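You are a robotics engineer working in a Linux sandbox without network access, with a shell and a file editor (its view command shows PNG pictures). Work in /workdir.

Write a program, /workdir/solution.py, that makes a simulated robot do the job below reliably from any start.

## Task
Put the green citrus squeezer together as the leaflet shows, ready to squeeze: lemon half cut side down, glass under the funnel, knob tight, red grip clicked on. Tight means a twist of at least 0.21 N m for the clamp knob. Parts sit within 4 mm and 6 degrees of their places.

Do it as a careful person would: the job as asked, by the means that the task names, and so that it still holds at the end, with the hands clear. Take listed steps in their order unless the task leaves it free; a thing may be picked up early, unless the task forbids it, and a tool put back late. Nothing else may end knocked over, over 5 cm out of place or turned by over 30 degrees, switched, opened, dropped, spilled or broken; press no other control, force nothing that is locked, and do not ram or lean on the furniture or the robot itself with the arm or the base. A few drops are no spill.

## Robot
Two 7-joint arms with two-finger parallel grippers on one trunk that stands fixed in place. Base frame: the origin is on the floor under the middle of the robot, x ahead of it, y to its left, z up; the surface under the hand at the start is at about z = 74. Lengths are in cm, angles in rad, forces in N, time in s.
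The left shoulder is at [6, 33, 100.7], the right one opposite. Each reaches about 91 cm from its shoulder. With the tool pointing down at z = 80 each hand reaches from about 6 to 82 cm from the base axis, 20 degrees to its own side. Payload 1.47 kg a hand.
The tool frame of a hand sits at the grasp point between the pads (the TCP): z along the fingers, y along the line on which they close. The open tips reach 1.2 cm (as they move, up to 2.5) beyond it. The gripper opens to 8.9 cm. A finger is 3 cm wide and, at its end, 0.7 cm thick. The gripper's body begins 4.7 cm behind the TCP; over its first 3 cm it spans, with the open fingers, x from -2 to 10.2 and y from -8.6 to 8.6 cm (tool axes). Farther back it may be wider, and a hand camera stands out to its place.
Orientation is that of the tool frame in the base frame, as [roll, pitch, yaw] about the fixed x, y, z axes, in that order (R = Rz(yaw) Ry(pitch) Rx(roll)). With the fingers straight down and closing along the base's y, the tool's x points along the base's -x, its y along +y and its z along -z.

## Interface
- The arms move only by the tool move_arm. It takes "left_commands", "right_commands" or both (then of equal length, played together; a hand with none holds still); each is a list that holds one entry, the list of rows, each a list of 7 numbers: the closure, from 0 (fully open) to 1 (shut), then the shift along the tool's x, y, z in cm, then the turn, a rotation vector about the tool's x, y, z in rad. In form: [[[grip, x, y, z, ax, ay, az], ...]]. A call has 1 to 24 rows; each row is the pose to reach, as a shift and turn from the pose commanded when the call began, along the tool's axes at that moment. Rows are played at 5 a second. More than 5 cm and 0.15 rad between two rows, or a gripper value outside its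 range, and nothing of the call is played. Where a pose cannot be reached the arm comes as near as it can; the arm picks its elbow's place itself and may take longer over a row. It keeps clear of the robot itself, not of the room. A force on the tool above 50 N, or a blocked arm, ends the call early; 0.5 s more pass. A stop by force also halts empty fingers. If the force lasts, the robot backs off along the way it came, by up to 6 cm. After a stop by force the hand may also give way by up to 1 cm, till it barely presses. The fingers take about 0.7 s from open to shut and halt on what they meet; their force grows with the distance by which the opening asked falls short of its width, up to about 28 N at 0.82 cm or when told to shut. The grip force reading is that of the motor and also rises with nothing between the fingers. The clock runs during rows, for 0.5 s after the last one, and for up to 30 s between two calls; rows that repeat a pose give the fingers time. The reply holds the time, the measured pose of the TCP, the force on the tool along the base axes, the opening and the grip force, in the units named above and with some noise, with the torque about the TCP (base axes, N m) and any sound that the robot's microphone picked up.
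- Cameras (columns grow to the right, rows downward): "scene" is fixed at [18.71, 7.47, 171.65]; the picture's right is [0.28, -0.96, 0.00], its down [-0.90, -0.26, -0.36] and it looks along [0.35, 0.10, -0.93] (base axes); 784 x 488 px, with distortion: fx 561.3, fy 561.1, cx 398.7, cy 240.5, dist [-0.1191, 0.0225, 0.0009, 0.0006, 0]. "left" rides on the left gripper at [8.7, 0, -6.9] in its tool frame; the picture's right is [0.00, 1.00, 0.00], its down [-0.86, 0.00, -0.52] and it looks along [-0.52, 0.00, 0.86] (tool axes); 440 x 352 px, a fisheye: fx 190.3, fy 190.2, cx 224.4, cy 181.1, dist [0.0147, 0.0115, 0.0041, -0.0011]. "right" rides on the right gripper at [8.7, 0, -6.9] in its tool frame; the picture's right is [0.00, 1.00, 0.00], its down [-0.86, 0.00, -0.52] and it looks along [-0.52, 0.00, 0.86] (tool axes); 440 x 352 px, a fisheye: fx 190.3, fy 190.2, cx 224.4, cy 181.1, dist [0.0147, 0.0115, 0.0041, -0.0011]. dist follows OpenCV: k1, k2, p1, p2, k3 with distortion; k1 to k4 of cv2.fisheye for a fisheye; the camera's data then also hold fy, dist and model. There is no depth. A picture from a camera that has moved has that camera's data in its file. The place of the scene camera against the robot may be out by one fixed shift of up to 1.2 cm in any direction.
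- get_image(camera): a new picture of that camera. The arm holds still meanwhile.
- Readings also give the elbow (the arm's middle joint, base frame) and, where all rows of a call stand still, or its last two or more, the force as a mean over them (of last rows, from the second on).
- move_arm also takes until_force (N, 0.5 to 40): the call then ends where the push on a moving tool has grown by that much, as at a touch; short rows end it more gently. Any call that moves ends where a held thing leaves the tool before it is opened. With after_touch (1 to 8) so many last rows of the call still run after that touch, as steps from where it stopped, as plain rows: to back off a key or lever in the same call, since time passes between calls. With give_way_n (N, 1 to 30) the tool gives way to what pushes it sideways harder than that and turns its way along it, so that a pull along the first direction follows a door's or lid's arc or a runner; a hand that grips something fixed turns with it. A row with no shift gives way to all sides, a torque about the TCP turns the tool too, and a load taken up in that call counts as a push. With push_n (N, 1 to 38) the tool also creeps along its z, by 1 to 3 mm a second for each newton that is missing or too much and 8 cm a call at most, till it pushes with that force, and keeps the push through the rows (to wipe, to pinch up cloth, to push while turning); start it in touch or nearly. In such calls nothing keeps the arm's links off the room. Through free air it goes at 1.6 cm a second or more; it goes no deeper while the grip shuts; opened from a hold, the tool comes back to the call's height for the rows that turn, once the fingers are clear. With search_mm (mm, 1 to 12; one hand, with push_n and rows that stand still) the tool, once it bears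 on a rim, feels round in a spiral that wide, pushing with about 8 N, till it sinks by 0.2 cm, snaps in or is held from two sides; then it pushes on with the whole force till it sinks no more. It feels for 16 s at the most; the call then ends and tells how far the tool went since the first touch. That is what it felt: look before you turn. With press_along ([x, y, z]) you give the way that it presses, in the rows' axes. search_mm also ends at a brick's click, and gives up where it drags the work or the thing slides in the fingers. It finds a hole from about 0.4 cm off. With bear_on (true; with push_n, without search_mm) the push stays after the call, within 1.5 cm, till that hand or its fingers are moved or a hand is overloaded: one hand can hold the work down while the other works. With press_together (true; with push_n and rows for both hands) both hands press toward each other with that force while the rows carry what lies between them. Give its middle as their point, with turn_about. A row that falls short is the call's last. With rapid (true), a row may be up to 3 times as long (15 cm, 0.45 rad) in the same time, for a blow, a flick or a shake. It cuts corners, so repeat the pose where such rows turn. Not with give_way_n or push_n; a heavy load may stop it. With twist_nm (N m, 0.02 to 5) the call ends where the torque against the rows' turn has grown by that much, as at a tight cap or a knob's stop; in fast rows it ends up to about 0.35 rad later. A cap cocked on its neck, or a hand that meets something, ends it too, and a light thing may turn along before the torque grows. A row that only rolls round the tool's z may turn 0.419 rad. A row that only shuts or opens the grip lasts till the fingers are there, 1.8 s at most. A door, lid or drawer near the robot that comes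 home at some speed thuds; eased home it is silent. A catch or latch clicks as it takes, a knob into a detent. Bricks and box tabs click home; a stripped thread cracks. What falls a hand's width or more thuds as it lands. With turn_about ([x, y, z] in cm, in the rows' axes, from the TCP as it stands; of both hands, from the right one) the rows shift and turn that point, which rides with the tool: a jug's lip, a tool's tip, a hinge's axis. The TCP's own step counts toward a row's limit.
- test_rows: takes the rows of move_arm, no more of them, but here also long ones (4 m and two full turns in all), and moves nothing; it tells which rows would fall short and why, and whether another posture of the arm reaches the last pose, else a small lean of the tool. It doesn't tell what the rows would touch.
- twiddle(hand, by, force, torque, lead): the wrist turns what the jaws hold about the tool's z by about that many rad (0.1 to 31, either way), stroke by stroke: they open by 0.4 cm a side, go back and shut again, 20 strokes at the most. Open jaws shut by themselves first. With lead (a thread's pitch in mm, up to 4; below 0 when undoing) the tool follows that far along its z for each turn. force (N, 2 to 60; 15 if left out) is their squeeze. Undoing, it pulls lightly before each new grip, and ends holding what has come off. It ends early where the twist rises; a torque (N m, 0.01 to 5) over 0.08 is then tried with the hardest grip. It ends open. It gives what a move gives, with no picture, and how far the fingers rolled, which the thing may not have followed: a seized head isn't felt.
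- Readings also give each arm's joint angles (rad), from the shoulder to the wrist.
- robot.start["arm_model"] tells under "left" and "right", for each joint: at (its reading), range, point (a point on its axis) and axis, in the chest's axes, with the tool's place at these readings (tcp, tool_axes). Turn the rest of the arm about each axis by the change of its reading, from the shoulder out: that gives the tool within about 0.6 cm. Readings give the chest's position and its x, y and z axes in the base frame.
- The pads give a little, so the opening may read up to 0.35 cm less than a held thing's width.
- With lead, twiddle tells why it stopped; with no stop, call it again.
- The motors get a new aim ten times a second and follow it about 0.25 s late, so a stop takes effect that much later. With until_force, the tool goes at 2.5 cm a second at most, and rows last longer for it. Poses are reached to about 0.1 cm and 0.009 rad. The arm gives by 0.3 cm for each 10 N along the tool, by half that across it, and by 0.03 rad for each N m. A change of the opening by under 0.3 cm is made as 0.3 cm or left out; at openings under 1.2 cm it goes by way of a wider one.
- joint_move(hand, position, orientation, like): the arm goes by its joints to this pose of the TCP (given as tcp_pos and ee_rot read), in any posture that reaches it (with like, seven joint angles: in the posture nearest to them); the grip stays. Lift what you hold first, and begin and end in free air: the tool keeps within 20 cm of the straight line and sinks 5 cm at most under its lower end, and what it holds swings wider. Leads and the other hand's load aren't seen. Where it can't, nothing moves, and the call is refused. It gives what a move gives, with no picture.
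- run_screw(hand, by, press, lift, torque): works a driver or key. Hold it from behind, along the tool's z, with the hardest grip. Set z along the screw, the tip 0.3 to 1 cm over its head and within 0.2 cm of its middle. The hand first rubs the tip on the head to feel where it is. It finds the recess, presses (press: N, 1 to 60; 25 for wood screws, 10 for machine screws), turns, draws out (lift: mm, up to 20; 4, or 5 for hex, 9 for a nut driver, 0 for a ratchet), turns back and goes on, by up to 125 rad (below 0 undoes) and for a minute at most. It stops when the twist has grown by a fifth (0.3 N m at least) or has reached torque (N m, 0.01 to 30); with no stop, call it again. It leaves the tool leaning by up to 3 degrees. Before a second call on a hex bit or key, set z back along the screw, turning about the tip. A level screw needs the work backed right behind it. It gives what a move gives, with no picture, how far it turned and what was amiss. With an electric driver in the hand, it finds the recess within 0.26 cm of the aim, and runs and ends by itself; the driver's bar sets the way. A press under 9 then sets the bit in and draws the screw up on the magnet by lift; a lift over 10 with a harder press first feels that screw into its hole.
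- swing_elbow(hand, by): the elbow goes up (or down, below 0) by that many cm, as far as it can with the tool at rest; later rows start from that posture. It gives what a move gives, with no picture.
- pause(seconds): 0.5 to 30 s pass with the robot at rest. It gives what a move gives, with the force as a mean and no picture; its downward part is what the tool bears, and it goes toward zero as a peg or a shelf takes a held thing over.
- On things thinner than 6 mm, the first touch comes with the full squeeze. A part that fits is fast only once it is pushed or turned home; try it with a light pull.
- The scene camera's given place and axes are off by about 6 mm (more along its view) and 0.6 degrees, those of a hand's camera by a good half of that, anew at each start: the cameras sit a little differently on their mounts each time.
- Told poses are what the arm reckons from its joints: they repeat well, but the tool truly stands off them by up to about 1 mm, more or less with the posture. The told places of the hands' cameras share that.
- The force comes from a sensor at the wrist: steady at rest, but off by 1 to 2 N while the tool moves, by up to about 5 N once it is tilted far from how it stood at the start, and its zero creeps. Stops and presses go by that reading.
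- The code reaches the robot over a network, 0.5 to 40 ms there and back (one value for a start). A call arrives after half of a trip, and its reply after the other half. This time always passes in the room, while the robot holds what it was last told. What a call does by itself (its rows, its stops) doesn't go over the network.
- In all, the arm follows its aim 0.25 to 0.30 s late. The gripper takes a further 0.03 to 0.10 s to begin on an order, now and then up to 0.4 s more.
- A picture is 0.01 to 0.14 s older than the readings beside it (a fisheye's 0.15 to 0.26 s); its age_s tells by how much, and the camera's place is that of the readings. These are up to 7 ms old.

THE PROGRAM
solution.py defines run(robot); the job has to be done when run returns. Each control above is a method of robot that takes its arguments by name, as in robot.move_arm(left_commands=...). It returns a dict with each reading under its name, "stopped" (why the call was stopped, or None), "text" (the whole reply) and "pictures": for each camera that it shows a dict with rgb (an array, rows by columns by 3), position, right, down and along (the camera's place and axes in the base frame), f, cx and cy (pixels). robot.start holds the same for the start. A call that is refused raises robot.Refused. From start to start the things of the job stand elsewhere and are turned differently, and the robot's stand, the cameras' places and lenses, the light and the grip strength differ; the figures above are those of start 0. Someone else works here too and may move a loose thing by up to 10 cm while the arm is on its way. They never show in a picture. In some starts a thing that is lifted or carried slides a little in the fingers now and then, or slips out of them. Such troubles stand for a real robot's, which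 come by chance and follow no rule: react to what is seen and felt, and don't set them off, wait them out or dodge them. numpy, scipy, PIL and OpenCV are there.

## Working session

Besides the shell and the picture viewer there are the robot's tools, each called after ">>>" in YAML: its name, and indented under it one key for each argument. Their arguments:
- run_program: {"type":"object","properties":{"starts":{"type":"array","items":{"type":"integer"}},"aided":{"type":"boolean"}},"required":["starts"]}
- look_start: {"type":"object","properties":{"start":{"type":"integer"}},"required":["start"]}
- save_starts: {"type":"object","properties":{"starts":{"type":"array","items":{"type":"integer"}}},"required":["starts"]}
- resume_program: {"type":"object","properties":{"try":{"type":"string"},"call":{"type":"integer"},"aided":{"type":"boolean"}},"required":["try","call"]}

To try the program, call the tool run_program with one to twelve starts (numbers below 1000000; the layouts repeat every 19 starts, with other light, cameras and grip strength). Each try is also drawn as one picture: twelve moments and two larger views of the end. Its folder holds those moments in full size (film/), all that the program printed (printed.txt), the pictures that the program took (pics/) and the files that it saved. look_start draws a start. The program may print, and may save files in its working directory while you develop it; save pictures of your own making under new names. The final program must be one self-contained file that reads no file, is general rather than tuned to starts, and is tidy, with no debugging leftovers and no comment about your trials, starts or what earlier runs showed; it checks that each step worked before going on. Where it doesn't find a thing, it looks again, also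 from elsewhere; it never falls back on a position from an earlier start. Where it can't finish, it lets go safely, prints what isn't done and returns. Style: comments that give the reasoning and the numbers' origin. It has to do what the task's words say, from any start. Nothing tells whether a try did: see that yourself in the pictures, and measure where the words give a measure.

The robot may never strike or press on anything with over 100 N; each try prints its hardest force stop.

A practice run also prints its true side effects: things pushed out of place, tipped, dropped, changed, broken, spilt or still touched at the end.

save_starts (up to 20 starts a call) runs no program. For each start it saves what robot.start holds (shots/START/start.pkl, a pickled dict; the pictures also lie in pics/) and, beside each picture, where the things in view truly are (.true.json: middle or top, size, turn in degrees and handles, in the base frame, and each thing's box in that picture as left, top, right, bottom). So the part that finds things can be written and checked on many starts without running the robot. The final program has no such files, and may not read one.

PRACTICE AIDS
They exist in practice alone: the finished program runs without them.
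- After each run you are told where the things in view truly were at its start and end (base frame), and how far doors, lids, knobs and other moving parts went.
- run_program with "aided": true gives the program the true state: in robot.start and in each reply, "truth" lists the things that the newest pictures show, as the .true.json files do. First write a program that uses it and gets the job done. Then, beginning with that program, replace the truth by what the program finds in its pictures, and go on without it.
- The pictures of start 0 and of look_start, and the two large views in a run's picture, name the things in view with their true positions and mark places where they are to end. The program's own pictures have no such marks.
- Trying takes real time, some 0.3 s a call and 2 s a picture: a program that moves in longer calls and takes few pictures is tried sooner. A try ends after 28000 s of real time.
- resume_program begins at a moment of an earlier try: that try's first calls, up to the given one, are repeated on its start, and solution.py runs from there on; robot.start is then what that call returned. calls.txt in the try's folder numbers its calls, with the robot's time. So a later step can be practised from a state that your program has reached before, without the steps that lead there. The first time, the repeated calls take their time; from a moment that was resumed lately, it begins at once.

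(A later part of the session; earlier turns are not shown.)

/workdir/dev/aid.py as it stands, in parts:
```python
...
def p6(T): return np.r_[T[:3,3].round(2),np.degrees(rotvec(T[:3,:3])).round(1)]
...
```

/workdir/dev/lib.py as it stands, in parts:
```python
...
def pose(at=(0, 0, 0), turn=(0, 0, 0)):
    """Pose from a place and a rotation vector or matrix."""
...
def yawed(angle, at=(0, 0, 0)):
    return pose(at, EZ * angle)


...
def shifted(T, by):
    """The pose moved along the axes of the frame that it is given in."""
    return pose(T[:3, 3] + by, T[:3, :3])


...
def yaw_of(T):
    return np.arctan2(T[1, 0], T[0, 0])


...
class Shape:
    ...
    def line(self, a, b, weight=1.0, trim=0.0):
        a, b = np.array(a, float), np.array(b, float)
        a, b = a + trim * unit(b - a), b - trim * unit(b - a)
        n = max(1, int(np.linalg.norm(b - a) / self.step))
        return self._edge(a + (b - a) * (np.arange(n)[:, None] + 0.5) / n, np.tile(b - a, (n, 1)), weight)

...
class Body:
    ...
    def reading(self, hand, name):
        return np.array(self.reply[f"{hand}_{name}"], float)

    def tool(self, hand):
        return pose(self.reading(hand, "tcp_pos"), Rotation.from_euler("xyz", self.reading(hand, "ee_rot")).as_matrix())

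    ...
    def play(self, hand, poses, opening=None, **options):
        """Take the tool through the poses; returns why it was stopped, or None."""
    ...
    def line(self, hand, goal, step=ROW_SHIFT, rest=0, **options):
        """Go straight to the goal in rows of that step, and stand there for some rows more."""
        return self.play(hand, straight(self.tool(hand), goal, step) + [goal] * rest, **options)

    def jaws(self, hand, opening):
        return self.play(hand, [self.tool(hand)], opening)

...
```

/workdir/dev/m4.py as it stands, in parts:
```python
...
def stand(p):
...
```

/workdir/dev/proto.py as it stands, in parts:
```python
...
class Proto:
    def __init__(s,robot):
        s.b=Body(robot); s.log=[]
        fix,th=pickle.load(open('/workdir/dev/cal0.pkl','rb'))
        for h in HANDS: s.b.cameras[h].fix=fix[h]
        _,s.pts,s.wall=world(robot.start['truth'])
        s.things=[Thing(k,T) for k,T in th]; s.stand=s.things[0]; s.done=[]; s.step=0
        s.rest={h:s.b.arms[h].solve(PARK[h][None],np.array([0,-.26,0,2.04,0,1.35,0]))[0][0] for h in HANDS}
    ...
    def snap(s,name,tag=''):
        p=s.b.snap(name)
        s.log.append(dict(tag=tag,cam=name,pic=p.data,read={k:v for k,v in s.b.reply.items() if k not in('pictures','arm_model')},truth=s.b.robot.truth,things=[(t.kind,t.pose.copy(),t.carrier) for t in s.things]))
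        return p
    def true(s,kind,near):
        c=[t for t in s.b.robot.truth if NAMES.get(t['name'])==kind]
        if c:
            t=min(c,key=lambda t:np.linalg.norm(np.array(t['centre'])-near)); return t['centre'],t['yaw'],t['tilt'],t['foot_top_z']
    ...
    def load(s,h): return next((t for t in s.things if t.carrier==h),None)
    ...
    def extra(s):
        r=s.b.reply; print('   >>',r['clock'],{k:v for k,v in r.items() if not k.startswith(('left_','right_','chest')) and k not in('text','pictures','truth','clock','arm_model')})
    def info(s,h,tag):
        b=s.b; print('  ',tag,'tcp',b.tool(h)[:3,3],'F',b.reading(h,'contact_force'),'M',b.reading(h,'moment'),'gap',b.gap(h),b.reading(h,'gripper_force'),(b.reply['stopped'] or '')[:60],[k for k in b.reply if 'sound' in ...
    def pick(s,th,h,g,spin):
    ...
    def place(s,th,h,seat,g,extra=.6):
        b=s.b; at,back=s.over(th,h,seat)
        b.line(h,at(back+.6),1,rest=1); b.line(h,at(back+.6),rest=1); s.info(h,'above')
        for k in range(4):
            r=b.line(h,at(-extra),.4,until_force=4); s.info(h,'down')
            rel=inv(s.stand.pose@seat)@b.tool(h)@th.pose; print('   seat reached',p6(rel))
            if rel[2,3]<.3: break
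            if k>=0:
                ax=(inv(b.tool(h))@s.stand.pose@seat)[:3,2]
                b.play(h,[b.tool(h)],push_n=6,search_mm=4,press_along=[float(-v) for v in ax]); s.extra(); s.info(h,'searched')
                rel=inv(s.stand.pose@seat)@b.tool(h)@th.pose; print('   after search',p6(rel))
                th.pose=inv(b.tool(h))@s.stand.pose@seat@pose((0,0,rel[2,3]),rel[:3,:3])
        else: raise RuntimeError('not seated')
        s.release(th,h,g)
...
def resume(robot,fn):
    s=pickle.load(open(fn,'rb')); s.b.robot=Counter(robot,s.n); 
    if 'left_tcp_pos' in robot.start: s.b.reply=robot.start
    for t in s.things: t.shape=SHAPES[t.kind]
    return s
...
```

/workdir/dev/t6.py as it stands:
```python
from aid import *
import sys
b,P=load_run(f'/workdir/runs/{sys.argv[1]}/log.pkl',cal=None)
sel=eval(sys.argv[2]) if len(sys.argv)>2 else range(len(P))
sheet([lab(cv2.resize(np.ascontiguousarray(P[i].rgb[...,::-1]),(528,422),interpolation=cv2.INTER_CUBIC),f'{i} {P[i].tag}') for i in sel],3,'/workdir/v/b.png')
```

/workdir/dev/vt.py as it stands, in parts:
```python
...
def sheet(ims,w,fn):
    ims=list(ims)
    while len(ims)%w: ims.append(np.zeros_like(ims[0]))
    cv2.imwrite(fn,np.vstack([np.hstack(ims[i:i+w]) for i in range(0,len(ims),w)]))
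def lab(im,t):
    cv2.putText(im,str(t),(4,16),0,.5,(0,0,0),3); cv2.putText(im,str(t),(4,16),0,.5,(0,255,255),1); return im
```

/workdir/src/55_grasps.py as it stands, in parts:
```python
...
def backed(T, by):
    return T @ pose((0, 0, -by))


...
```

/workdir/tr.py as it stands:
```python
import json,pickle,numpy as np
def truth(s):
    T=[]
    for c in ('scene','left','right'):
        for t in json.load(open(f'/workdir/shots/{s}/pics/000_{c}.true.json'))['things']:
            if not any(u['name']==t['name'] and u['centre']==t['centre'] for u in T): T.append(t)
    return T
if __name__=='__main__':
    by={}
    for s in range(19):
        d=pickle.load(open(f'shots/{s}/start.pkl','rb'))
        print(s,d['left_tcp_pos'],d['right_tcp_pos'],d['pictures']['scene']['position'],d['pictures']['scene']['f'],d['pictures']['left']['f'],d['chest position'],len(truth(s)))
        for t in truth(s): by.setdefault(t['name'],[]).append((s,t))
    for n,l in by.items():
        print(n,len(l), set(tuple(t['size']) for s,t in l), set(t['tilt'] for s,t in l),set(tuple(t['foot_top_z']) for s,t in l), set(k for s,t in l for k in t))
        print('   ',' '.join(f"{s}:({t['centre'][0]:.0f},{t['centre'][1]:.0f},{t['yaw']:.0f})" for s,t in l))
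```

```bash
cd /workdir; tail -35 runs/017_start0/calls.txt | cut -c1-200 | head -22; cat > solution.py <<'E'
import sys; sys.path.insert(0,'/workdir/dev')
from proto import *
def run(robot):
    s=resume(robot,'/workdir/runs/017_start0/state_115.pkl'); b=s.b; h='right'
    try:
        rod=next(t for t in s.things if t.kind=='rod'); th=s.load(h); seat=s.seat
        at=lambda d: s.stand.pose@seat@pose((0,0,d))@inv(th.pose)
        def rep(): 
            print('   seat reached',p6(inv(s.stand.pose@seat)@b.tool(h)@th.pose)); s.snap(h,'touch grip'); print('    ',s.true('grip',s.stand.middle),s.true('rod',s.stand.middle),s.true('stand',s.stand.middle))
        r=b.line(h,at(-.3),.2,until_force=4); s.info(h,'down'); rep()
        ax=(s.stand.pose@seat)[:3,2]; T0=b.tool(h)
        for d in (.2,.4,.6,.8,1.0,1.2,1.4):
            b.line(h,shifted(T0,-d*ax),.2,rest=2); s.extra(); s.info(h,f'pushed {d}'); rep()
            if 'click' in b.reply['text'] or b.reading(h,'contact_force')@ax>36: break
        print(b.reply['text'][-400:])
        b.line(h,shifted(b.tool(h),.3*ax),.2,rest=2); s.info(h,'eased'); rep()
        T=b.tool(h); r=b.line(h,shifted(T,.5*ax),.1,until_force=4); s.info(h,'pull'); rep(); b.line(h,T,.1,until_force=5)
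        b.jaws(h,4.5); b.line(h,backed(b.tool(h),6),1.2,rest=2); rep()
    finally:
        pickle.dump(s.log,open('log.pkl','wb'))
E
```

```text
232 506.2 s get_image
233 508.0 s move_arm
234 508.0 s get_image
235 510.3 s move_arm
236 510.3 s get_image
237 515.4 s move_arm
238 515.4 s get_image
239 516.4 s move_arm
240 517.8 s move_arm
241 518.5 s move_arm
242 519.5 s move_arm
243 520.2 s move_arm
244 520.3 s get_image
245 522.1 s move_arm
246 522.1 s get_image
247 527.6 s move_arm
248 531.3 s move_arm
249 531.4 s get_image
250 532.4 s move_arm
251 533.3 s move_arm
252 533.4 s get_image
253 537.8 s move_arm
```

>>> resume_program:
  try: "017_start0"
  call: 252
  aided: true

```text
start 0: the program ran to its end; ended at 557 s after 24 calls; force stops 0; side effects: none; picture: runs/018_start0/film.png
truly, at the start (base frame, cm): squeezer stand middle [57.6, 10.0, 85.8], turned -87.0 degrees; drip dish middle [40.8, 22.4, 74.7], turned 119.0 degrees; juice glass middle [38.8, 44.5, 76.8], turned 64.0 degrees; spacer sleeve middle [66.4, 32.8, 76.4], turned 38.0 degrees; spacer sleeve middle [49.8, 21.1, 76.4], turned -106.0 degrees; funnel bracket middle [52.4, 47.2, 74.9], turned 87.0 degrees; juice funnel middle [57.9, 34.1, 76.2], turned -44.0 degrees; round strainer middle [36.4, -17.1, 74.8], turned 117.0 degrees; small lemon half middle [45.3, -11.2, 75.7], turned 104.0 degrees; squeezer head middle [53.2, -2.5, 78.1], turned -95.0 degrees; lever rod middle [60.6, -15.5, 74.7], turned 69.0 degrees; clamp knob middle [40.6, 2.9, 75.0], turned 63.0 degrees; lever grip middle [66.3, -5.0, 75.2], turned 137.0 degrees
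truly, at the end (base frame, cm): squeezer stand middle [57.6, 9.9, 85.8], turned -87.0 degrees; drip dish middle [56.1, 9.8, 76.1], turned -179.0 degrees; juice glass middle [56.2, 9.9, 78.5], turned 77.0 degrees; spacer sleeve middle [62.4, 10.2, 81.2], turned -118.0 degrees; spacer sleeve middle [62.3, 10.2, 87.8], turned 35.0 degrees; funnel bracket middle [58.0, 9.9, 84.5], turned -86.0 degrees; juice funnel middle [56.1, 9.8, 84.3], turned -146.0 degrees; round strainer middle [56.1, 9.7, 86.7], turned -87.0 degrees; small lemon half middle [56.4, 9.7, 87.8], turned 93.0 degrees; squeezer head middle [58.5, 9.4, 94.3], turned -87.0 degrees; lever rod middle [60.0, 6.9, 101.0], turned 97.0 degrees; clamp knob middle [62.3, 10.2, 97.3], turned 156.0 degrees; lever grip middle [62.3, 7.0, 106.8], turned -97.0 degrees; crank knob middle [41.2, 60.5, 75.6], turned -90.0 degrees; citrus squeezer leaflet middle [85.2, 17.1, 87.3], turned -90.0 degrees; crown nut middle [50.2, 60.5, 74.8], turned -90.0 degrees
2, 7.0, 106.8], -97.0, 21, [103.6, 110.0]) ([60.0, 6.9, 101.0], 97.0, 21, [95.1, 106.8]) ([57.7, 9.9, 85.8], -87.0, 0, [74.0, 97.7])
   >> 545.8 {'stopped': None, "right joints allow a turn about the tool's z of": [1.745, -4.363]}
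   pushed 1.0 tcp [ 62.13   5.28 107.2 ] F [ 9.7 -0.2 25.5] M [ 0.48 -0.24 -0.28] gap 2.35 27.8  [] 
   seat reached [-0.05  0.03 -0.01 -0.5  -1.   -0.3 ]
     ([62.2, 6.9, 106.8], -98.0, 21, [103.6, 110.0]) ([60.0, 6.9, 101.0], 97.0, 21, [95.1, 106.8]) ([57.7, 9.9, 85.8], -87.0, 0, [74.0, 97.7])
   >> 547.8 {'stopped': None, "right joints allow a turn about the tool's z of": [1.745, -4.363]}
   pushed 1.2 tcp [ 61.87   5.33 106.23] F [ 8.6 -0.7 23.3] M [ 0.5  -0.28 -0.29] gap 2.4 27.6  [] 
   seat reached [-0.02 -0.03 -1.04  0.   -0.1  -0.1 ]
     ([62.3, 6.9, 106.8], -98.0, 21, [103.6, 110.0]) ([60.0, 6.9, 101.0], 97.0, 21, [95.1, 106.8]) ([57.7, 9.9, 85.8], -87.0, 0, [74.0, 97.7])
   >> 549.0 {'stopped': None, "right joints allow a turn about the tool's z of": [1.745, -4.363]}
   pushed 1.4 tcp [ 61.87   5.33 106.22] F [ 8.7 -0.8 24.6] M [ 0.48 -0.26 -0.29] gap 2.4 27.7  [] 
   seat reached [-0.01 -0.04 -1.05 -0.   -0.1   0.  ]
     ([62.3, 6.9, 106.8], -98.0, 21, [103.6, 110.0]) ([60.0, 6.9, 101.0], 97.0, 21, [95.1, 106.8]) ([57.7, 9.9, 85.8], -87.0, 0, [74.0, 97.7])
_mean force: [8.7, -0.86, 24.51]
right_moment: [0.48, -0.26, -0.29]
right_finger_gap: 2.4
right_gripper_force: 27.7
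right_joint angles: [0.227, 0.414, 0.101, 1.763, 1.745, 1.148, 1.311]
right_elbow: [21.99, -28.8, 125.4]
right joints allow a turn about the tool's z of: [1.745, -4.363]
chest position: [-0.04, 0.01, 100.7]
chest axes: [[1.0, 0.0, 0.0002], [0.0, 1.0, 0.0001], [-0.0002, -0.0001, 1.0]]
   eased tcp [ 61.87   5.36 106.23] F [ 8.8 -0.2 21.6] M [ 0.39 -0.34 -0.28] gap 2.4 27.7  [] 
   seat reached [ 0.01 -0.02 -1.04  0.    0.1  -0.  ]
     ([62.3, 6.9, 106.8], -98.0, 21, [103.6, 110.0]) ([60.0, 6.9, 101.0], 97.0, 21, [95.1, 106.8]) ([57.7, 9.9, 85.8], -87.0, 0, [74.0, 97.7])
   pull tcp [ 61.92   5.41 106.24] F [ 6.7  0.  17.6] M [ 0.3  -0.33 -0.26] gap 2.4 27.9  [] 
   seat reached [ 0.04 -0.05 -1.02  0.3   0.4  -0.1 ]
     ([62.3, 7.0, 106.7], -97.0, 22, [103.5, 110.0]) ([60.0, 7.0, 101.0], 97.0, 22, [95.1, 106.8]) ([57.6, 9.9, 85.8], -87.0, 0, [74.0, 97.7])
   seat reached [-5.94 -0.07 -2.55  1.3   1.7  -0.  ]
     ([62.3, 7.0, 106.8], -97.0, 21, [103.6, 110.0]) ([60.0, 6.9, 101.0], 97.0, 21, [95.2, 106.8]) ([57.6, 9.9, 85.8], -87.0, 0, [74.0, 97.7])
```

```bash
cd /workdir; cut -c1-220 runs/018_start0/printed.txt | head -30; python dev/t6.py 018_start0 '[0,5,6,8,9,10]'; ls runs/005_start11 v
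```

```text
   down tcp [ 62.32   5.38 107.46] F [-0.3 -0.8  0. ] M [ 0.09 -0.14 -0.16] gap 2.35 27.9 stopped in row 19 (right hand): the force on the tool change [] 
   seat reached [ 0.01  0.    0.28  0.   -0.2  -0.2 ]
     ([62.3, 7.0, 106.9], -97.0, 22, [103.7, 110.1]) ([60.0, 7.0, 101.0], 98.0, 21, [95.2, 106.9]) ([57.7, 9.9, 85.8], -87.0, 0, [74.0, 97.7])
   >> 539.0 {'stopped': None, "right joints allow a turn about the tool's z of": [1.571, -4.363]}
   pushed 0.2 tcp [ 62.32   5.35 107.44] F [ 0.5 -1.   2.4] M [ 0.15 -0.16 -0.19] gap 2.35 27.5  [] 
   seat reached [-0.   -0.02  0.27 -0.1  -0.5  -0.2 ]
     ([62.3, 7.0, 106.9], -97.0, 22, [103.7, 110.1]) ([60.0, 6.9, 101.0], 97.0, 21, [95.2, 106.8]) ([57.7, 9.9, 85.8], -87.0, 0, [74.0, 97.7])
   >> 540.4 {'stopped': None, "right joints allow a turn about the tool's z of": [1.571, -4.363]}
   pushed 0.4 tcp [ 62.31   5.37 107.43] F [ 1.4 -0.2  5.4] M [ 0.2  -0.17 -0.23] gap 2.35 27.8  [] 
   seat reached [ 0.01 -0.02  0.25 -0.2  -0.3  -0.4 ]
     ([62.3, 7.0, 106.9], -97.0, 22, [103.7, 110.1]) ([60.0, 7.0, 101.0], 97.0, 21, [95.2, 106.8]) ([57.7, 9.9, 85.8], -87.0, 0, [74.0, 97.7])
   >> 542.0 {'stopped': None, "right joints allow a turn about the tool's z of": [1.571, -4.363]}
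   pushed 0.6 tcp [ 62.19   5.32 107.44] F [ 3.9 -0.8 11.5] M [ 0.19 -0.18 -0.22] gap 2.35 27.6  [] 
   seat reached [-0.03  0.11  0.22  0.1  -0.7  -0.1 ]
     ([62.2, 6.9, 106.9], -97.0, 22, [103.7, 110.1]) ([59.9, 6.9, 101.0], 97.0, 21, [95.1, 106.9]) ([57.7, 9.9, 85.8], -87.0, 0, [74.0, 97.7])
   >> 543.8 {'stopped': None, "right joints allow a turn about the tool's z of": [1.745, -4.363], 'heard': 'snap'}
   pushed 0.8 tcp [ 62.2    5.35 107.31] F [ 5.8 -0.9 19. ] M [ 0.33 -0.14 -0.34] gap 2.4 28.7  [] 
   seat reached [ 0.01  0.02  0.11 -0.6  -0.8   0.  ]
     ([62.2, 7.0, 106.8], -97.0, 21, [103.6, 110.0]) ([60.0, 6.9, 101.0], 97.0, 21, [95.1, 106.8]) ([57.7, 9.9, 85.8], -87.0, 0, [74.0, 97.7])
   >> 545.8 {'stopped': None, "right joints allow a turn about the tool's z of": [1.745, -4.363]}
   pushed 1.0 tcp [ 62.13   5.28 107.2 ] F [ 9.7 -0.2 25.5] M [ 0.48 -0.24 -0.28] gap 2.35 27.8  [] 
   seat reached [-0.05  0.03 -0.01 -0.5  -1.   -0.3 ]
     ([62.2, 6.9, 106.8], -98.0, 21, [103.6, 110.0]) ([60.0, 6.9, 101.0], 97.0, 21, [95.1, 106.8]) ([57.7, 9.9, 85.8], -87.0, 0, [74.0, 97.7])
   >> 547.8 {'stopped': None, "right joints allow a turn about the tool's z of": [1.745, -4.363]}
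   pushed 1.2 tcp [ 61.87   5.33 106.23] F [ 8.6 -0.7 23.3] M [ 0.5  -0.28 -0.29] gap 2.4 27.6  [] 
   seat reached [-0.02 -0.03 -1.04  0.   -0.1  -0.1 ]
     ([62.3, 6.9, 106.8], -98.0, 21, [103.6, 110.0]) ([60.0, 6.9, 101.0], 97.0, 21, [95.1, 106.8]) ([57.7, 9.9, 85.8], -87.0, 0, [74.0, 97.7])
   >> 549.0 {'stopped': None, "right joints allow a turn about the tool's z of": [1.745, -4.363]}
   pushed 1.4 tcp [ 61.87   5.33 106.22] F [ 8.7 -0.8 24.6] M [ 0.48 -0.26 -0.29] gap 2.4 27.7  [] 
   seat reached [-0.01 -0.04 -1.05 -0.   -0.1   0.  ]
runs/005_start11:
calls.txt
film
film.png
log.pkl
pics
printed.txt
solution.py

v:
a.png
b.png
c.png
d.png
e.png
```

View /workdir/runs/018_start0/film.png

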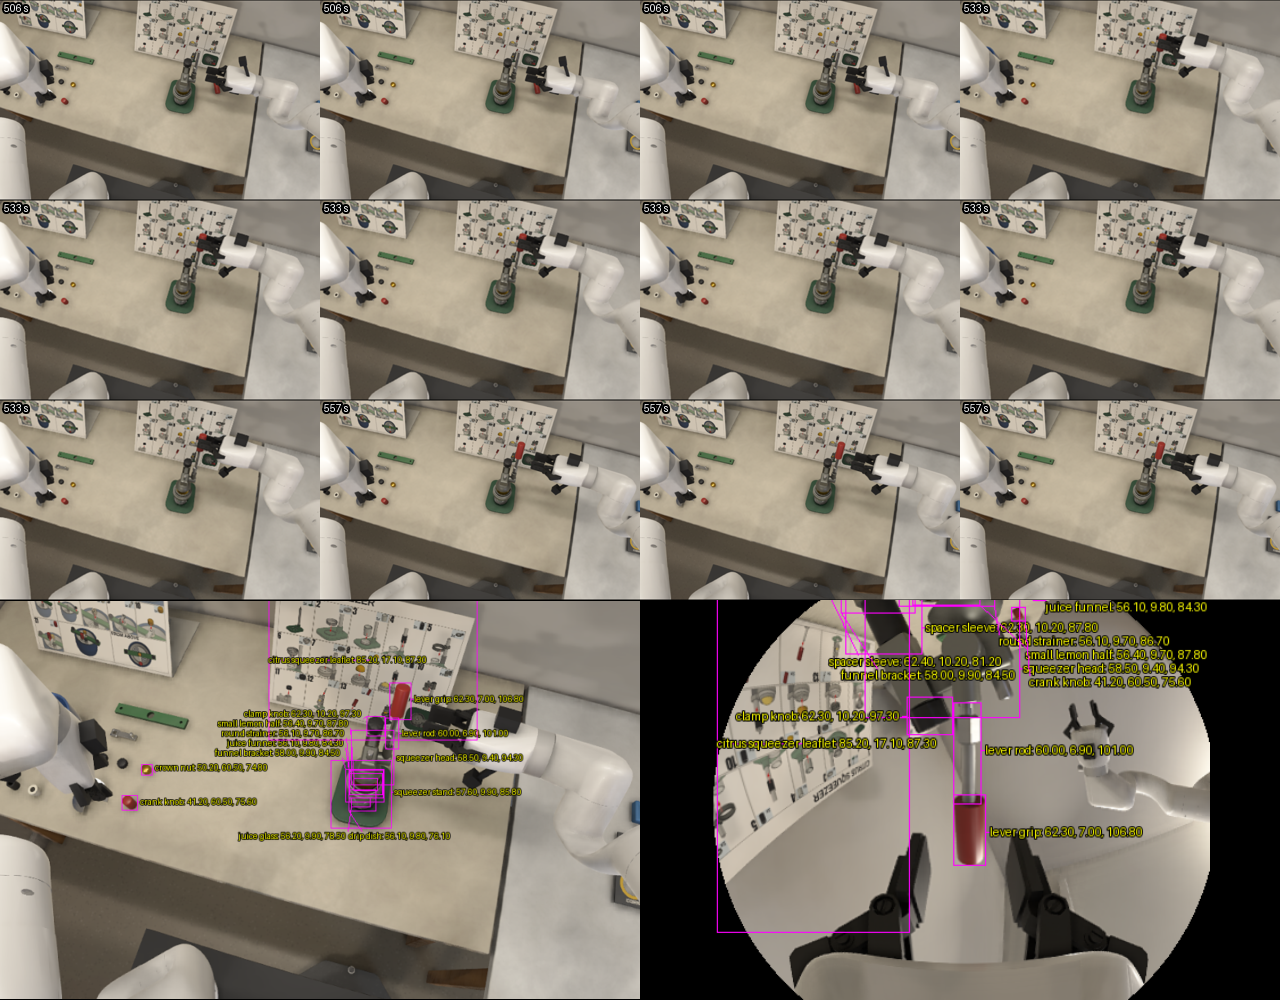

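```bash
cd /workdir; for r in 010 011 012; do echo $r; grep -n twiddle runs/${r}_start0/calls.txt; tail -1 runs/${r}_start0/calls.txt; ls runs/${r}_start0/*.pkl; done; cat runs/011_start0/solution.py; cat runs/012_start0/solution.py | head -30; sed -n 195,212p runs/012_start0/calls.txt
```

```text
010
197:197 345.3 s twiddle
199:199 373.2 s twiddle
200 373.2 s get_image
runs/010_start0/log.pkl
runs/010_start0/state_9.pkl
runs/010_start0/state_95.pkl
011
197:197 390.6 s twiddle
200 392.7 s get_image
runs/011_start0/log.pkl
runs/011_start0/state_10.pkl
012
197:197 389.8 s twiddle
199:199 451.9 s twiddle
223 495.8 s get_image
runs/012_start0/log.pkl
runs/012_start0/state_10.pkl
runs/012_start0/state_105.pkl
import sys; sys.path.insert(0,'/workdir/dev')
from proto import *
def run(robot):
    s=resume(robot,'/workdir/runs/010_start0/state_95.pkl'); b=s.b; h=s.h
    try:
        th=s.load(h)
        for k in range(3):
            r=b.do('twiddle',hand=h,by=31,force=15,torque=0.3,lead=1.25); s.extra(); s.info(h,'tw')
            s.snap(h,'tw knob'); print(s.true('knob',s.stand.middle),s.true('stand',s.stand.middle),s.true('head',s.stand.middle))
            if r['stopped'] or r['fingers rolled']<30: break
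        th.carrier=None; th.pose=s.stand.pose@STEPS[9][1]; s.done.append(th); b.closure[h]=1-b.gap(h)/FULL_GAP
        b.line(h,backed(b.tool(h),6),1.2,rest=2); s.snap(h,'after knob')
        s.step=10; s.save()
        kind,seat=STEPS[10]; th=next(t for t in s.things if t.kind==kind)
        h,g,k0,k1=s.choose(th,seat); s.pick(th,h,g,k0); seat=seat@yawed(k1)
        at,back=s.over(th,h,seat)
        b.line(h,at(back+.6),1,rest=1); b.line(h,at(back+.6),rest=1); s.info(h,'above'); s.snap(h,'over rod')
        s.step=105; s.h=h; s.seat=seat; s.g=g; s.save()
        r=b.line(h,at(-.3),.2,until_force=4); s.info(h,'down'); s.extra()
        print('   seat reached',p6(inv(s.stand.pose@seat)@b.tool(h)@th.pose)); s.snap(h,'touch rod'); print(s.true('rod',s.stand.middle))
    finally:
        pickle.dump(s.log,open('log.pkl','wb'))
import sys; sys.path.insert(0,'/workdir/dev')
from proto import *
def run(robot):
    s=resume(robot,'/workdir/runs/010_start0/state_95.pkl'); b=s.b; h=s.h
    try:
        th=s.load(h); n0=None
        for k in range(3):
            r=b.do('twiddle',hand=h,by=31,force=15,torque=0.3,lead=1.25); s.extra(); s.info(h,'tw'); n0=n0 or r
            s.snap(h,'tw knob'); print(s.true('knob',s.stand.middle),s.true('stand',s.stand.middle),s.true('head',s.stand.middle))
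            print(r['text'][-150:])
            if r['stopped'] or r['fingers rolled']<17 or len(r)>len(n0): break
        th.carrier=None; th.pose=s.stand.pose@STEPS[9][1]; s.done.append(th); b.closure[h]=1-b.gap(h)/FULL_GAP
        b.line(h,backed(b.tool(h),6),1.2,rest=2); s.snap(h,'after knob')
        s.step=10; s.save()
        kind,seat=STEPS[10]; th=next(t for t in s.things if t.kind==kind)
        h,g,k0,k1=s.choose(th,seat); s.pick(th,h,g,k0); seat=seat@yawed(k1)
        at,back=s.over(th,h,seat)
        b.line(h,at(back+.6),1,rest=1); b.line(h,at(back+.6),rest=1); s.info(h,'above'); s.snap(h,'over rod')
        s.step=105; s.h=h; s.seat=seat; s.g=g; s.save()
        r=b.line(h,at(-.3),.2,until_force=4); s.info(h,'down'); s.extra()
        print('   seat reached',p6(inv(s.stand.pose@seat)@b.tool(h)@th.pose)); s.snap(h,'touch rod'); print(s.true('rod',s.stand.middle))
    finally:
        pickle.dump(s.log,open('log.pkl','wb'))
195 326.1 s move_arm
196 326.1 s get_image
197 389.8 s twiddle
198 389.9 s get_image
199 451.9 s twiddle
200 452.0 s get_image
201 453.9 s move_arm
202 454.0 s get_image
203 459.6 s move_arm
204 463.8 s move_arm
205 469.3 s move_arm
206 472.6 s move_arm
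207 472.7 s get_image
208 473.7 s move_arm
209 475.0 s move_arm
210 475.8 s move_arm
211 476.9 s move_arm
212 477.7 s move_arm
```

```bash
cd /workdir; cat > solution.py <<'E'
import sys; sys.path.insert(0,'/workdir/dev')
from proto import *
def run(robot):
    s=resume(robot,'/workdir/runs/010_start0/state_95.pkl'); b=s.b; h=s.h
    try:
        th=s.load(h); n0=None
        for k in range(3):
            r=b.do('twiddle',hand=h,by=31,force=15,torque=0.3,lead=1.25); s.extra(); s.info(h,'tw'); n0=n0 or r
            s.snap(h,'tw knob'); print(s.true('knob',s.stand.middle),s.true('stand',s.stand.middle),s.true('head',s.stand.middle))
            if r['stopped']: break
        print(r['text'][:300],'...',r['text'][-350:])
        # own check of the twist
        b.closure[h]=1; T=b.tool(h); b.play(h,[T]); b.play(h,[T]*3); s.info(h,'shut'); T=b.tool(h)
        for a in (.04,.08,.12,.16,.2):
            b.play(h,[T@yawed(a)]*3); s.info(h,f'turn {a} {yaw_of(inv(T)@b.tool(h)):.3f}'); s.snap(h,'tw'); print(s.true('knob',s.stand.middle),s.true('stand',s.stand.middle))
    finally:
        pickle.dump(s.log,open('log.pkl','wb'))
E
```

```text
(no output)
```

>>> resume_program:
  try: "012_start0"
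  call: 200
  aided: true

```text
start 0: the program ran to its end; ended at 484 s after 14 calls; force stops 0; side effects: squeezer knob is still touched; picture: runs/019_start0/film.png
truly, at the start (base frame, cm): squeezer stand middle [57.6, 10.0, 85.8], turned -87.0 degrees; drip dish middle [40.8, 22.4, 74.7], turned 119.0 degrees; juice glass middle [38.8, 44.5, 76.8], turned 64.0 degrees; spacer sleeve middle [66.4, 32.8, 76.4], turned 38.0 degrees; spacer sleeve middle [49.8, 21.1, 76.4], turned -106.0 degrees; funnel bracket middle [52.4, 47.2, 74.9], turned 87.0 degrees; juice funnel middle [57.9, 34.1, 76.2], turned -44.0 degrees; round strainer middle [36.4, -17.1, 74.8], turned 117.0 degrees; small lemon half middle [45.3, -11.2, 75.7], turned 104.0 degrees; squeezer head middle [53.2, -2.5, 78.1], turned -95.0 degrees; lever rod middle [60.6, -15.5, 74.7], turned 69.0 degrees; clamp knob middle [40.6, 2.9, 75.0], turned 63.0 degrees; lever grip middle [66.3, -5.0, 75.2], turned 137.0 degrees
truly, at the end (base frame, cm): squeezer stand middle [57.7, 9.9, 85.8], turned -87.0 degrees; drip dish middle [56.1, 9.8, 76.1], turned -179.0 degrees; juice glass middle [56.2, 9.9, 78.5], turned 77.0 degrees; spacer sleeve middle [62.4, 10.2, 81.2], turned -118.0 degrees; spacer sleeve middle [62.3, 10.2, 87.8], turned 34.0 degrees; funnel bracket middle [58.0, 9.9, 84.5], turned -87.0 degrees; juice funnel middle [56.1, 9.8, 84.3], turned -147.0 degrees; round strainer middle [56.1, 9.8, 86.7], turned -87.0 degrees; small lemon half middle [56.4, 9.8, 87.8], turned 92.0 degrees; squeezer head middle [58.5, 9.4, 94.3], turned -87.0 degrees; lever rod middle [60.6, -15.5, 74.7], turned 69.0 degrees; clamp knob middle [62.3, 10.2, 97.2], turned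 5.0 degrees; lever grip middle [66.3, -5.0, 75.2], turned 137.0 degrees; citrus squeezer leaflet middle [85.2, 17.1, 87.3], turned -90.0 degrees; cup deck middle [55.7, -60.8, 75.7], turned -90.0 degrees
   >> 476.2 {'stopped': 'the twist at the wrist rose to the torque asked for', 'fingers rolled': 1.92, 'strokes': 3}
   tw tcp [62.38 10.29 99.15] F [-0.6  1.   0.5] M [-0.14 -0.08  0.02] gap 4.73 0.0 the twist at the wrist rose to the torque asked for [] 
([62.3, 10.2, 97.2], 17.0, 0, [96.2, 98.2]) ([57.7, 9.9, 85.8], -87.0, 0, [74.0, 97.7]) ([58.5, 9.4, 94.3], -87.0, 0, [90.2, 98.4])
clock: 476.2
left_tcp_pos: [62.38, 10.29, 99.15]
left_ee_rot: [-3.14, -0.004, -1.529]
left_contact_force: [-0.6, 1.0, 0.5]
left_mean force: [-0.43, 0.87, 0.45]
left_moment: [-0.14, -0.08, 0.02]
left_finger_gap: 4.73
left_gripper_force: 0.0
left_joint angles: [0.166, 0.487, 0.298, 1.339, -0.14, 1.333 ... ]
right_finger_gap: 7.44
right_gripper_force: 0.0
right_joint angles: [0.489, -0.66, -0.705, 2.126, -0.407, 1.55, -2.738]
right_elbow: [-5.5, -43.0, 126.31]
chest position: [-0.02, 0.01, 100.7]
chest axes: [[1.0, 0.0, 0.0], [0.0, 1.0, 0.0], [0.0, 0.0, 1.0]]
fingers rolled: 1.92
strokes: 3
stopped: the twist at the wrist rose to the torque asked for
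   shut tcp [62.39 10.29 99.16] F [-0.4  1.1  0.4] M [-0.18 -0.02  0.06] gap 3.07 27.7  [] 
   turn 0.04 0.031 tcp [62.39 10.29 99.16] F [-1.4  1.3  1.5] M [ 0.03 -0.06  0.21] gap 3.07 27.9  [] 
([62.3, 10.2, 97.2], 15.0, 0, [96.2, 98.2]) ([57.7, 9.9, 85.8], -87.0, 0, [74.0, 97.7])
   turn 0.08 0.076 tcp [62.39 10.29 99.16] F [-1.5  1.1  1.2] M [-0.03 -0.14  0.15] gap 3.07 27.8  [] 
([62.3, 10.2, 97.2], 12.0, 0, [96.2, 98.2]) ([57.7, 9.9, 85.8], -87.0, 0, [74.0, 97.7])
   turn 0.12 0.120 tcp [62.39 10.29 99.15] F [1.  0.1 0.6] M [-0.24  0.05  0.19] gap 3.07 28.3  [] 
([62.3, 10.2, 97.2], 10.0, 0, [96.2, 98.2]) ([57.7, 9.9, 85.8], -87.0, 0, [74.0, 97.7])
   turn 0.16 0.159 tcp [62.39 10.29 99.15] F [-0.4  0.4  0.7] M [-0.1   0.13  0.23] gap 3.07 27.7  [] 
([62.3, 10.2, 97.2], 8.0, 0, [96.2, 98.2]) ([57.7, 9.9, 85.8], -87.0, 0, [74.0, 97.7])
   turn 0.2 0.202 tcp [62.39 10.29 99.15] F [0.6 0.5 0.7] M [-0.21 -0.02  0.36] gap 3.07 27.8  [] 
([62.3, 10.2, 97.2], 5.0, 0, [96.2, 98.2]) ([57.7, 9.9, 85.8], -87.0, 0, [74.0, 97.7])
```

```bash
cd /workdir; grep -n twiddle runs/019_start0/calls.txt; cat > solution.py <<'E'
import sys; sys.path.insert(0,'/workdir/dev')
from proto import *
def run(robot):
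    s=resume(robot,'/workdir/runs/010_start0/state_95.pkl'); b=s.b; h=s.h
    def M(n=6):
        m=np.array([b.do('pause',seconds=.5)[h+'_moment'] for _ in range(n)]); return m.mean(0).round(2),m.std(0).round(2)
    print('open',M(10))
    b.closure[h]=1; T=b.tool(h); b.play(h,[T]); b.play(h,[T]*3); print('shut',M()); T=b.tool(h)
    for a in np.arange(1,17)*.1:
        b.play(h,[T@yawed(a)]*2); heard=b.reply.get('heard'); m=M(4); 
        s.snap(h,'tw'); print(f'{a:.1f} {yaw_of(inv(T)@b.tool(h)):.3f}',m[0],m[1][2],b.gap(h),heard,s.true('knob',s.stand.middle)[1],s.true('stand',s.stand.middle)[:2])
        if heard: break
E
```

```text
197:197 389.8 s twiddle
199:199 451.9 s twiddle
201:201 476.2 s twiddle
```

>>> resume_program:
  try: "019_start0"
  call: 201
  aided: true

```text
start 0: the program ran to its end; ended at 578 s after 114 calls; force stops 0; side effects: squeezer knob is still touched; picture: runs/020_start0/film.png
truly, at the start (base frame, cm): squeezer stand middle [57.6, 10.0, 85.8], turned -87.0 degrees; drip dish middle [40.8, 22.4, 74.7], turned 119.0 degrees; juice glass middle [38.8, 44.5, 76.8], turned 64.0 degrees; spacer sleeve middle [66.4, 32.8, 76.4], turned 38.0 degrees; spacer sleeve middle [49.8, 21.1, 76.4], turned -106.0 degrees; funnel bracket middle [52.4, 47.2, 74.9], turned 87.0 degrees; juice funnel middle [57.9, 34.1, 76.2], turned -44.0 degrees; round strainer middle [36.4, -17.1, 74.8], turned 117.0 degrees; small lemon half middle [45.3, -11.2, 75.7], turned 104.0 degrees; squeezer head middle [53.2, -2.5, 78.1], turned -95.0 degrees; lever rod middle [60.6, -15.5, 74.7], turned 69.0 degrees; clamp knob middle [40.6, 2.9, 75.0], turned 63.0 degrees; lever grip middle [66.3, -5.0, 75.2], turned 137.0 degrees
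truly, at the end (base frame, cm): squeezer stand middle [57.6, 9.9, 85.9], turned -88.0 degrees; drip dish middle [56.1, 9.7, 76.1], turned -179.0 degrees; juice glass middle [56.1, 9.8, 78.5], turned 76.0 degrees; spacer sleeve middle [62.3, 10.1, 81.2], turned -119.0 degrees; funnel bracket middle [57.9, 9.9, 84.5], turned -88.0 degrees; juice funnel middle [56.0, 9.8, 84.4], turned -148.0 degrees; round strainer middle [56.1, 9.8, 86.8], turned -88.0 degrees; small lemon half middle [56.3, 9.8, 87.9], turned 91.0 degrees; squeezer head middle [58.4, 9.4, 94.3], turned -88.0 degrees; lever rod middle [60.6, -15.5, 74.7], turned 69.0 degrees; clamp knob middle [62.3, 10.1, 97.2], turned -61.0 degrees; lever grip middle [66.3, -5.0, 75.2], turned 137.0 degrees; citrus squeezer leaflet middle [85.2, 17.1, 87.3], turned -90.0 degrees; cup deck middle [55.7, -60.8, 75.7], turned -90.0 degrees
open (array([-0.14, -0.07,  0.01]), array([0.02, 0.02, 0.  ]))
shut (array([-0.14, -0.02,  0.  ]), array([0.07, 0.03, 0.02]))
0.1 0.094 [-0.11 -0.06  0.05] 0.02 3.07 None 11.0 ([57.7, 9.9, 85.8], -87.0)
0.2 0.200 [-0.16  0.18  0.03] 0.01 3.07 None 5.0 ([57.7, 9.9, 85.8], -87.0)
0.3 0.299 [-0.03  0.06  0.04] 0.01 3.07 None 0.0 ([57.7, 9.9, 85.8], -87.0)
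0.4 0.405 [-0.14  0.2   0.03] 0.02 3.07 None -6.0 ([57.7, 9.9, 85.8], -87.0)
0.5 0.497 [-0.04  0.23  0.01] 0.01 3.07 None -11.0 ([57.7, 9.9, 85.8], -87.0)
0.6 0.600 [-0.01  0.2   0.07] 0.01 3.07 None -17.0 ([57.7, 9.9, 85.8], -87.0)
0.7 0.698 [-0.06  0.2   0.06] 0.01 3.07 None -23.0 ([57.7, 9.9, 85.8], -87.0)
0.8 0.798 [0.1  0.15 0.07] 0.02 3.07 None -28.0 ([57.7, 9.9, 85.8], -87.0)
0.9 0.899 [0.12 0.16 0.11] 0.03 3.07 None -34.0 ([57.6, 9.9, 85.8], -87.0)
1.0 1.003 [0.07 0.06 0.16] 0.02 3.07 None -40.0 ([57.6, 9.9, 85.8], -87.0)
1.1 1.094 [-0.05  0.08  0.29] 0.03 3.07 None -45.0 ([57.6, 9.9, 85.8], -87.0)
1.2 1.200 [-0.18 -0.06  0.28] 0.13 3.07 None -51.0 ([57.6, 9.9, 85.8], -87.0)
1.3 1.300 [-0.2  -0.08  0.43] 0.07 3.12 None -56.0 ([57.6, 9.9, 85.8], -87.0)
1.4 1.396 [-0.1  -0.07  0.44] 0.11 3.12 None -60.0 ([57.6, 9.9, 85.8], -87.0)
1.5 1.510 [-0.1  -0.09  0.3 ] 0.02 3.17 None -61.0 ([57.6, 9.9, 85.9], -88.0)
1.6 1.597 [-0.12 -0.12  0.3 ] 0.04 3.19 None -61.0 ([57.6, 9.9, 85.9], -88.0)
```

```bash
cd /workdir; cat > dev/u1.py <<'E'
from aid import *
from tr import truth
ims=[]
for s in (1,3,6,11):
    st=pickle.load(open(f'/workdir/shots/{s}/start.pkl','rb')); ims.append(lab(np.ascontiguousarray(st['pictures']['scene']['rgb'][...,::-1]),s))
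sheet(ims,2,'/workdir/v/a.png')
E
cd dev; python u1.py; cd ..; python tr.py | head -19 | cut -c1-150
```

```text
0 [38.21, 26.1, 106.4] [38.22, -8.58, 105.86] [ 18.71   7.47 171.65] 561.3 190.3 [-0.02, 0.01, 100.7] 13
1 [44.23, 22.7, 104.73] [36.4, -14.45, 110.78] [ 37.14  33.69 180.03] 540.5 190.3 [0.01, -0.0, 100.7] 15
2 [38.05, 26.32, 109.27] [38.45, -7.62, 107.5] [ 29.59  -1.11 174.48] 529.2 190.3 [-0.01, -0.0, 100.69] 13
3 [48.89, 32.84, 106.23] [48.38, -12.81, 100.06] [ 22.97  13.53 173.97] 512.4 190.3 [0.0, -0.02, 100.69] 16
4 [41.19, 21.18, 106.7] [45.14, -10.12, 100.36] [ 21.78 -24.89 208.02] 603.5 190.3 [0.01, -0.0, 100.7] 13
5 [48.06, 23.3, 100.32] [37.22, -12.25, 107.21] [ 33.31 -58.77 149.24] 518.1 190.3 [-0.0, 0.01, 100.7] 16
6 [42.88, 25.63, 102.55] [45.9, -5.85, 100.35] [ 28.98  87.77 185.79] 603.5 190.3 [0.01, -0.0, 100.7] 14
7 [41.29, 20.89, 108.63] [37.14, -12.42, 108.34] [ 18.35   4.   180.47] 404.4 190.3 [-0.0, -0.01, 100.69] 13
8 [43.31, 16.34, 106.57] [37.43, -27.22, 107.0] [ 36.66 -17.7  177.  ] 603.5 190.3 [0.01, -0.0, 100.69] 15
9 [44.31, 13.37, 105.11] [38.46, -25.67, 111.05] [ 22.08  -7.3  174.68] 548.2 190.3 [-0.01, 0.0, 100.7] 15
10 [41.38, 20.63, 104.97] [37.32, -11.98, 107.24] [ 20.13  19.7  207.1 ] 603.5 190.3 [0.0, 0.01, 100.7] 16
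11 [44.43, 22.95, 107.62] [37.17, -12.27, 109.32] [ 14.71  14.78 176.75] 547.1 190.3 [0.0, 0.01, 100.71] 15
12 [43.02, 17.03, 106.15] [44.56, -21.82, 108.28] [ 16.52   4.9  213.56] 603.5 190.3 [0.0, 0.01, 100.7] 15
13 [34.99, 17.62, 110.21] [37.11, -12.43, 107.45] [ 29.29  24.11 178.05] 470.4 190.3 [0.01, -0.0, 100.69] 13
14 [37.03, 12.76, 108.68] [45.5, -22.31, 103.19] [ 32.38  -2.79 178.09] 492.5 190.3 [0.0, -0.01, 100.69] 13
15 [38.47, 7.41, 106.02] [37.14, -27.62, 111.05] [ 37.48  -1.87 179.28] 513.1 190.3 [-0.01, 0.02, 100.7] 13
16 [40.9, 21.66, 102.36] [43.11, -16.84, 100.98] [ 34.33   1.92 180.95] 411.9 190.3 [-0.01, 0.01, 100.69] 14
17 [36.35, 14.54, 109.87] [37.9, -26.57, 109.78] [ 34.53 -20.88 179.91] 467.1 190.3 [-0.01, 0.0, 100.71] 13
18 [41.34, 20.82, 104.75] [45.24, -9.63, 100.5] [ 44.23   3.04 181.39] 478.8 190.3 [0.02, -0.0, 100.72] 14
```

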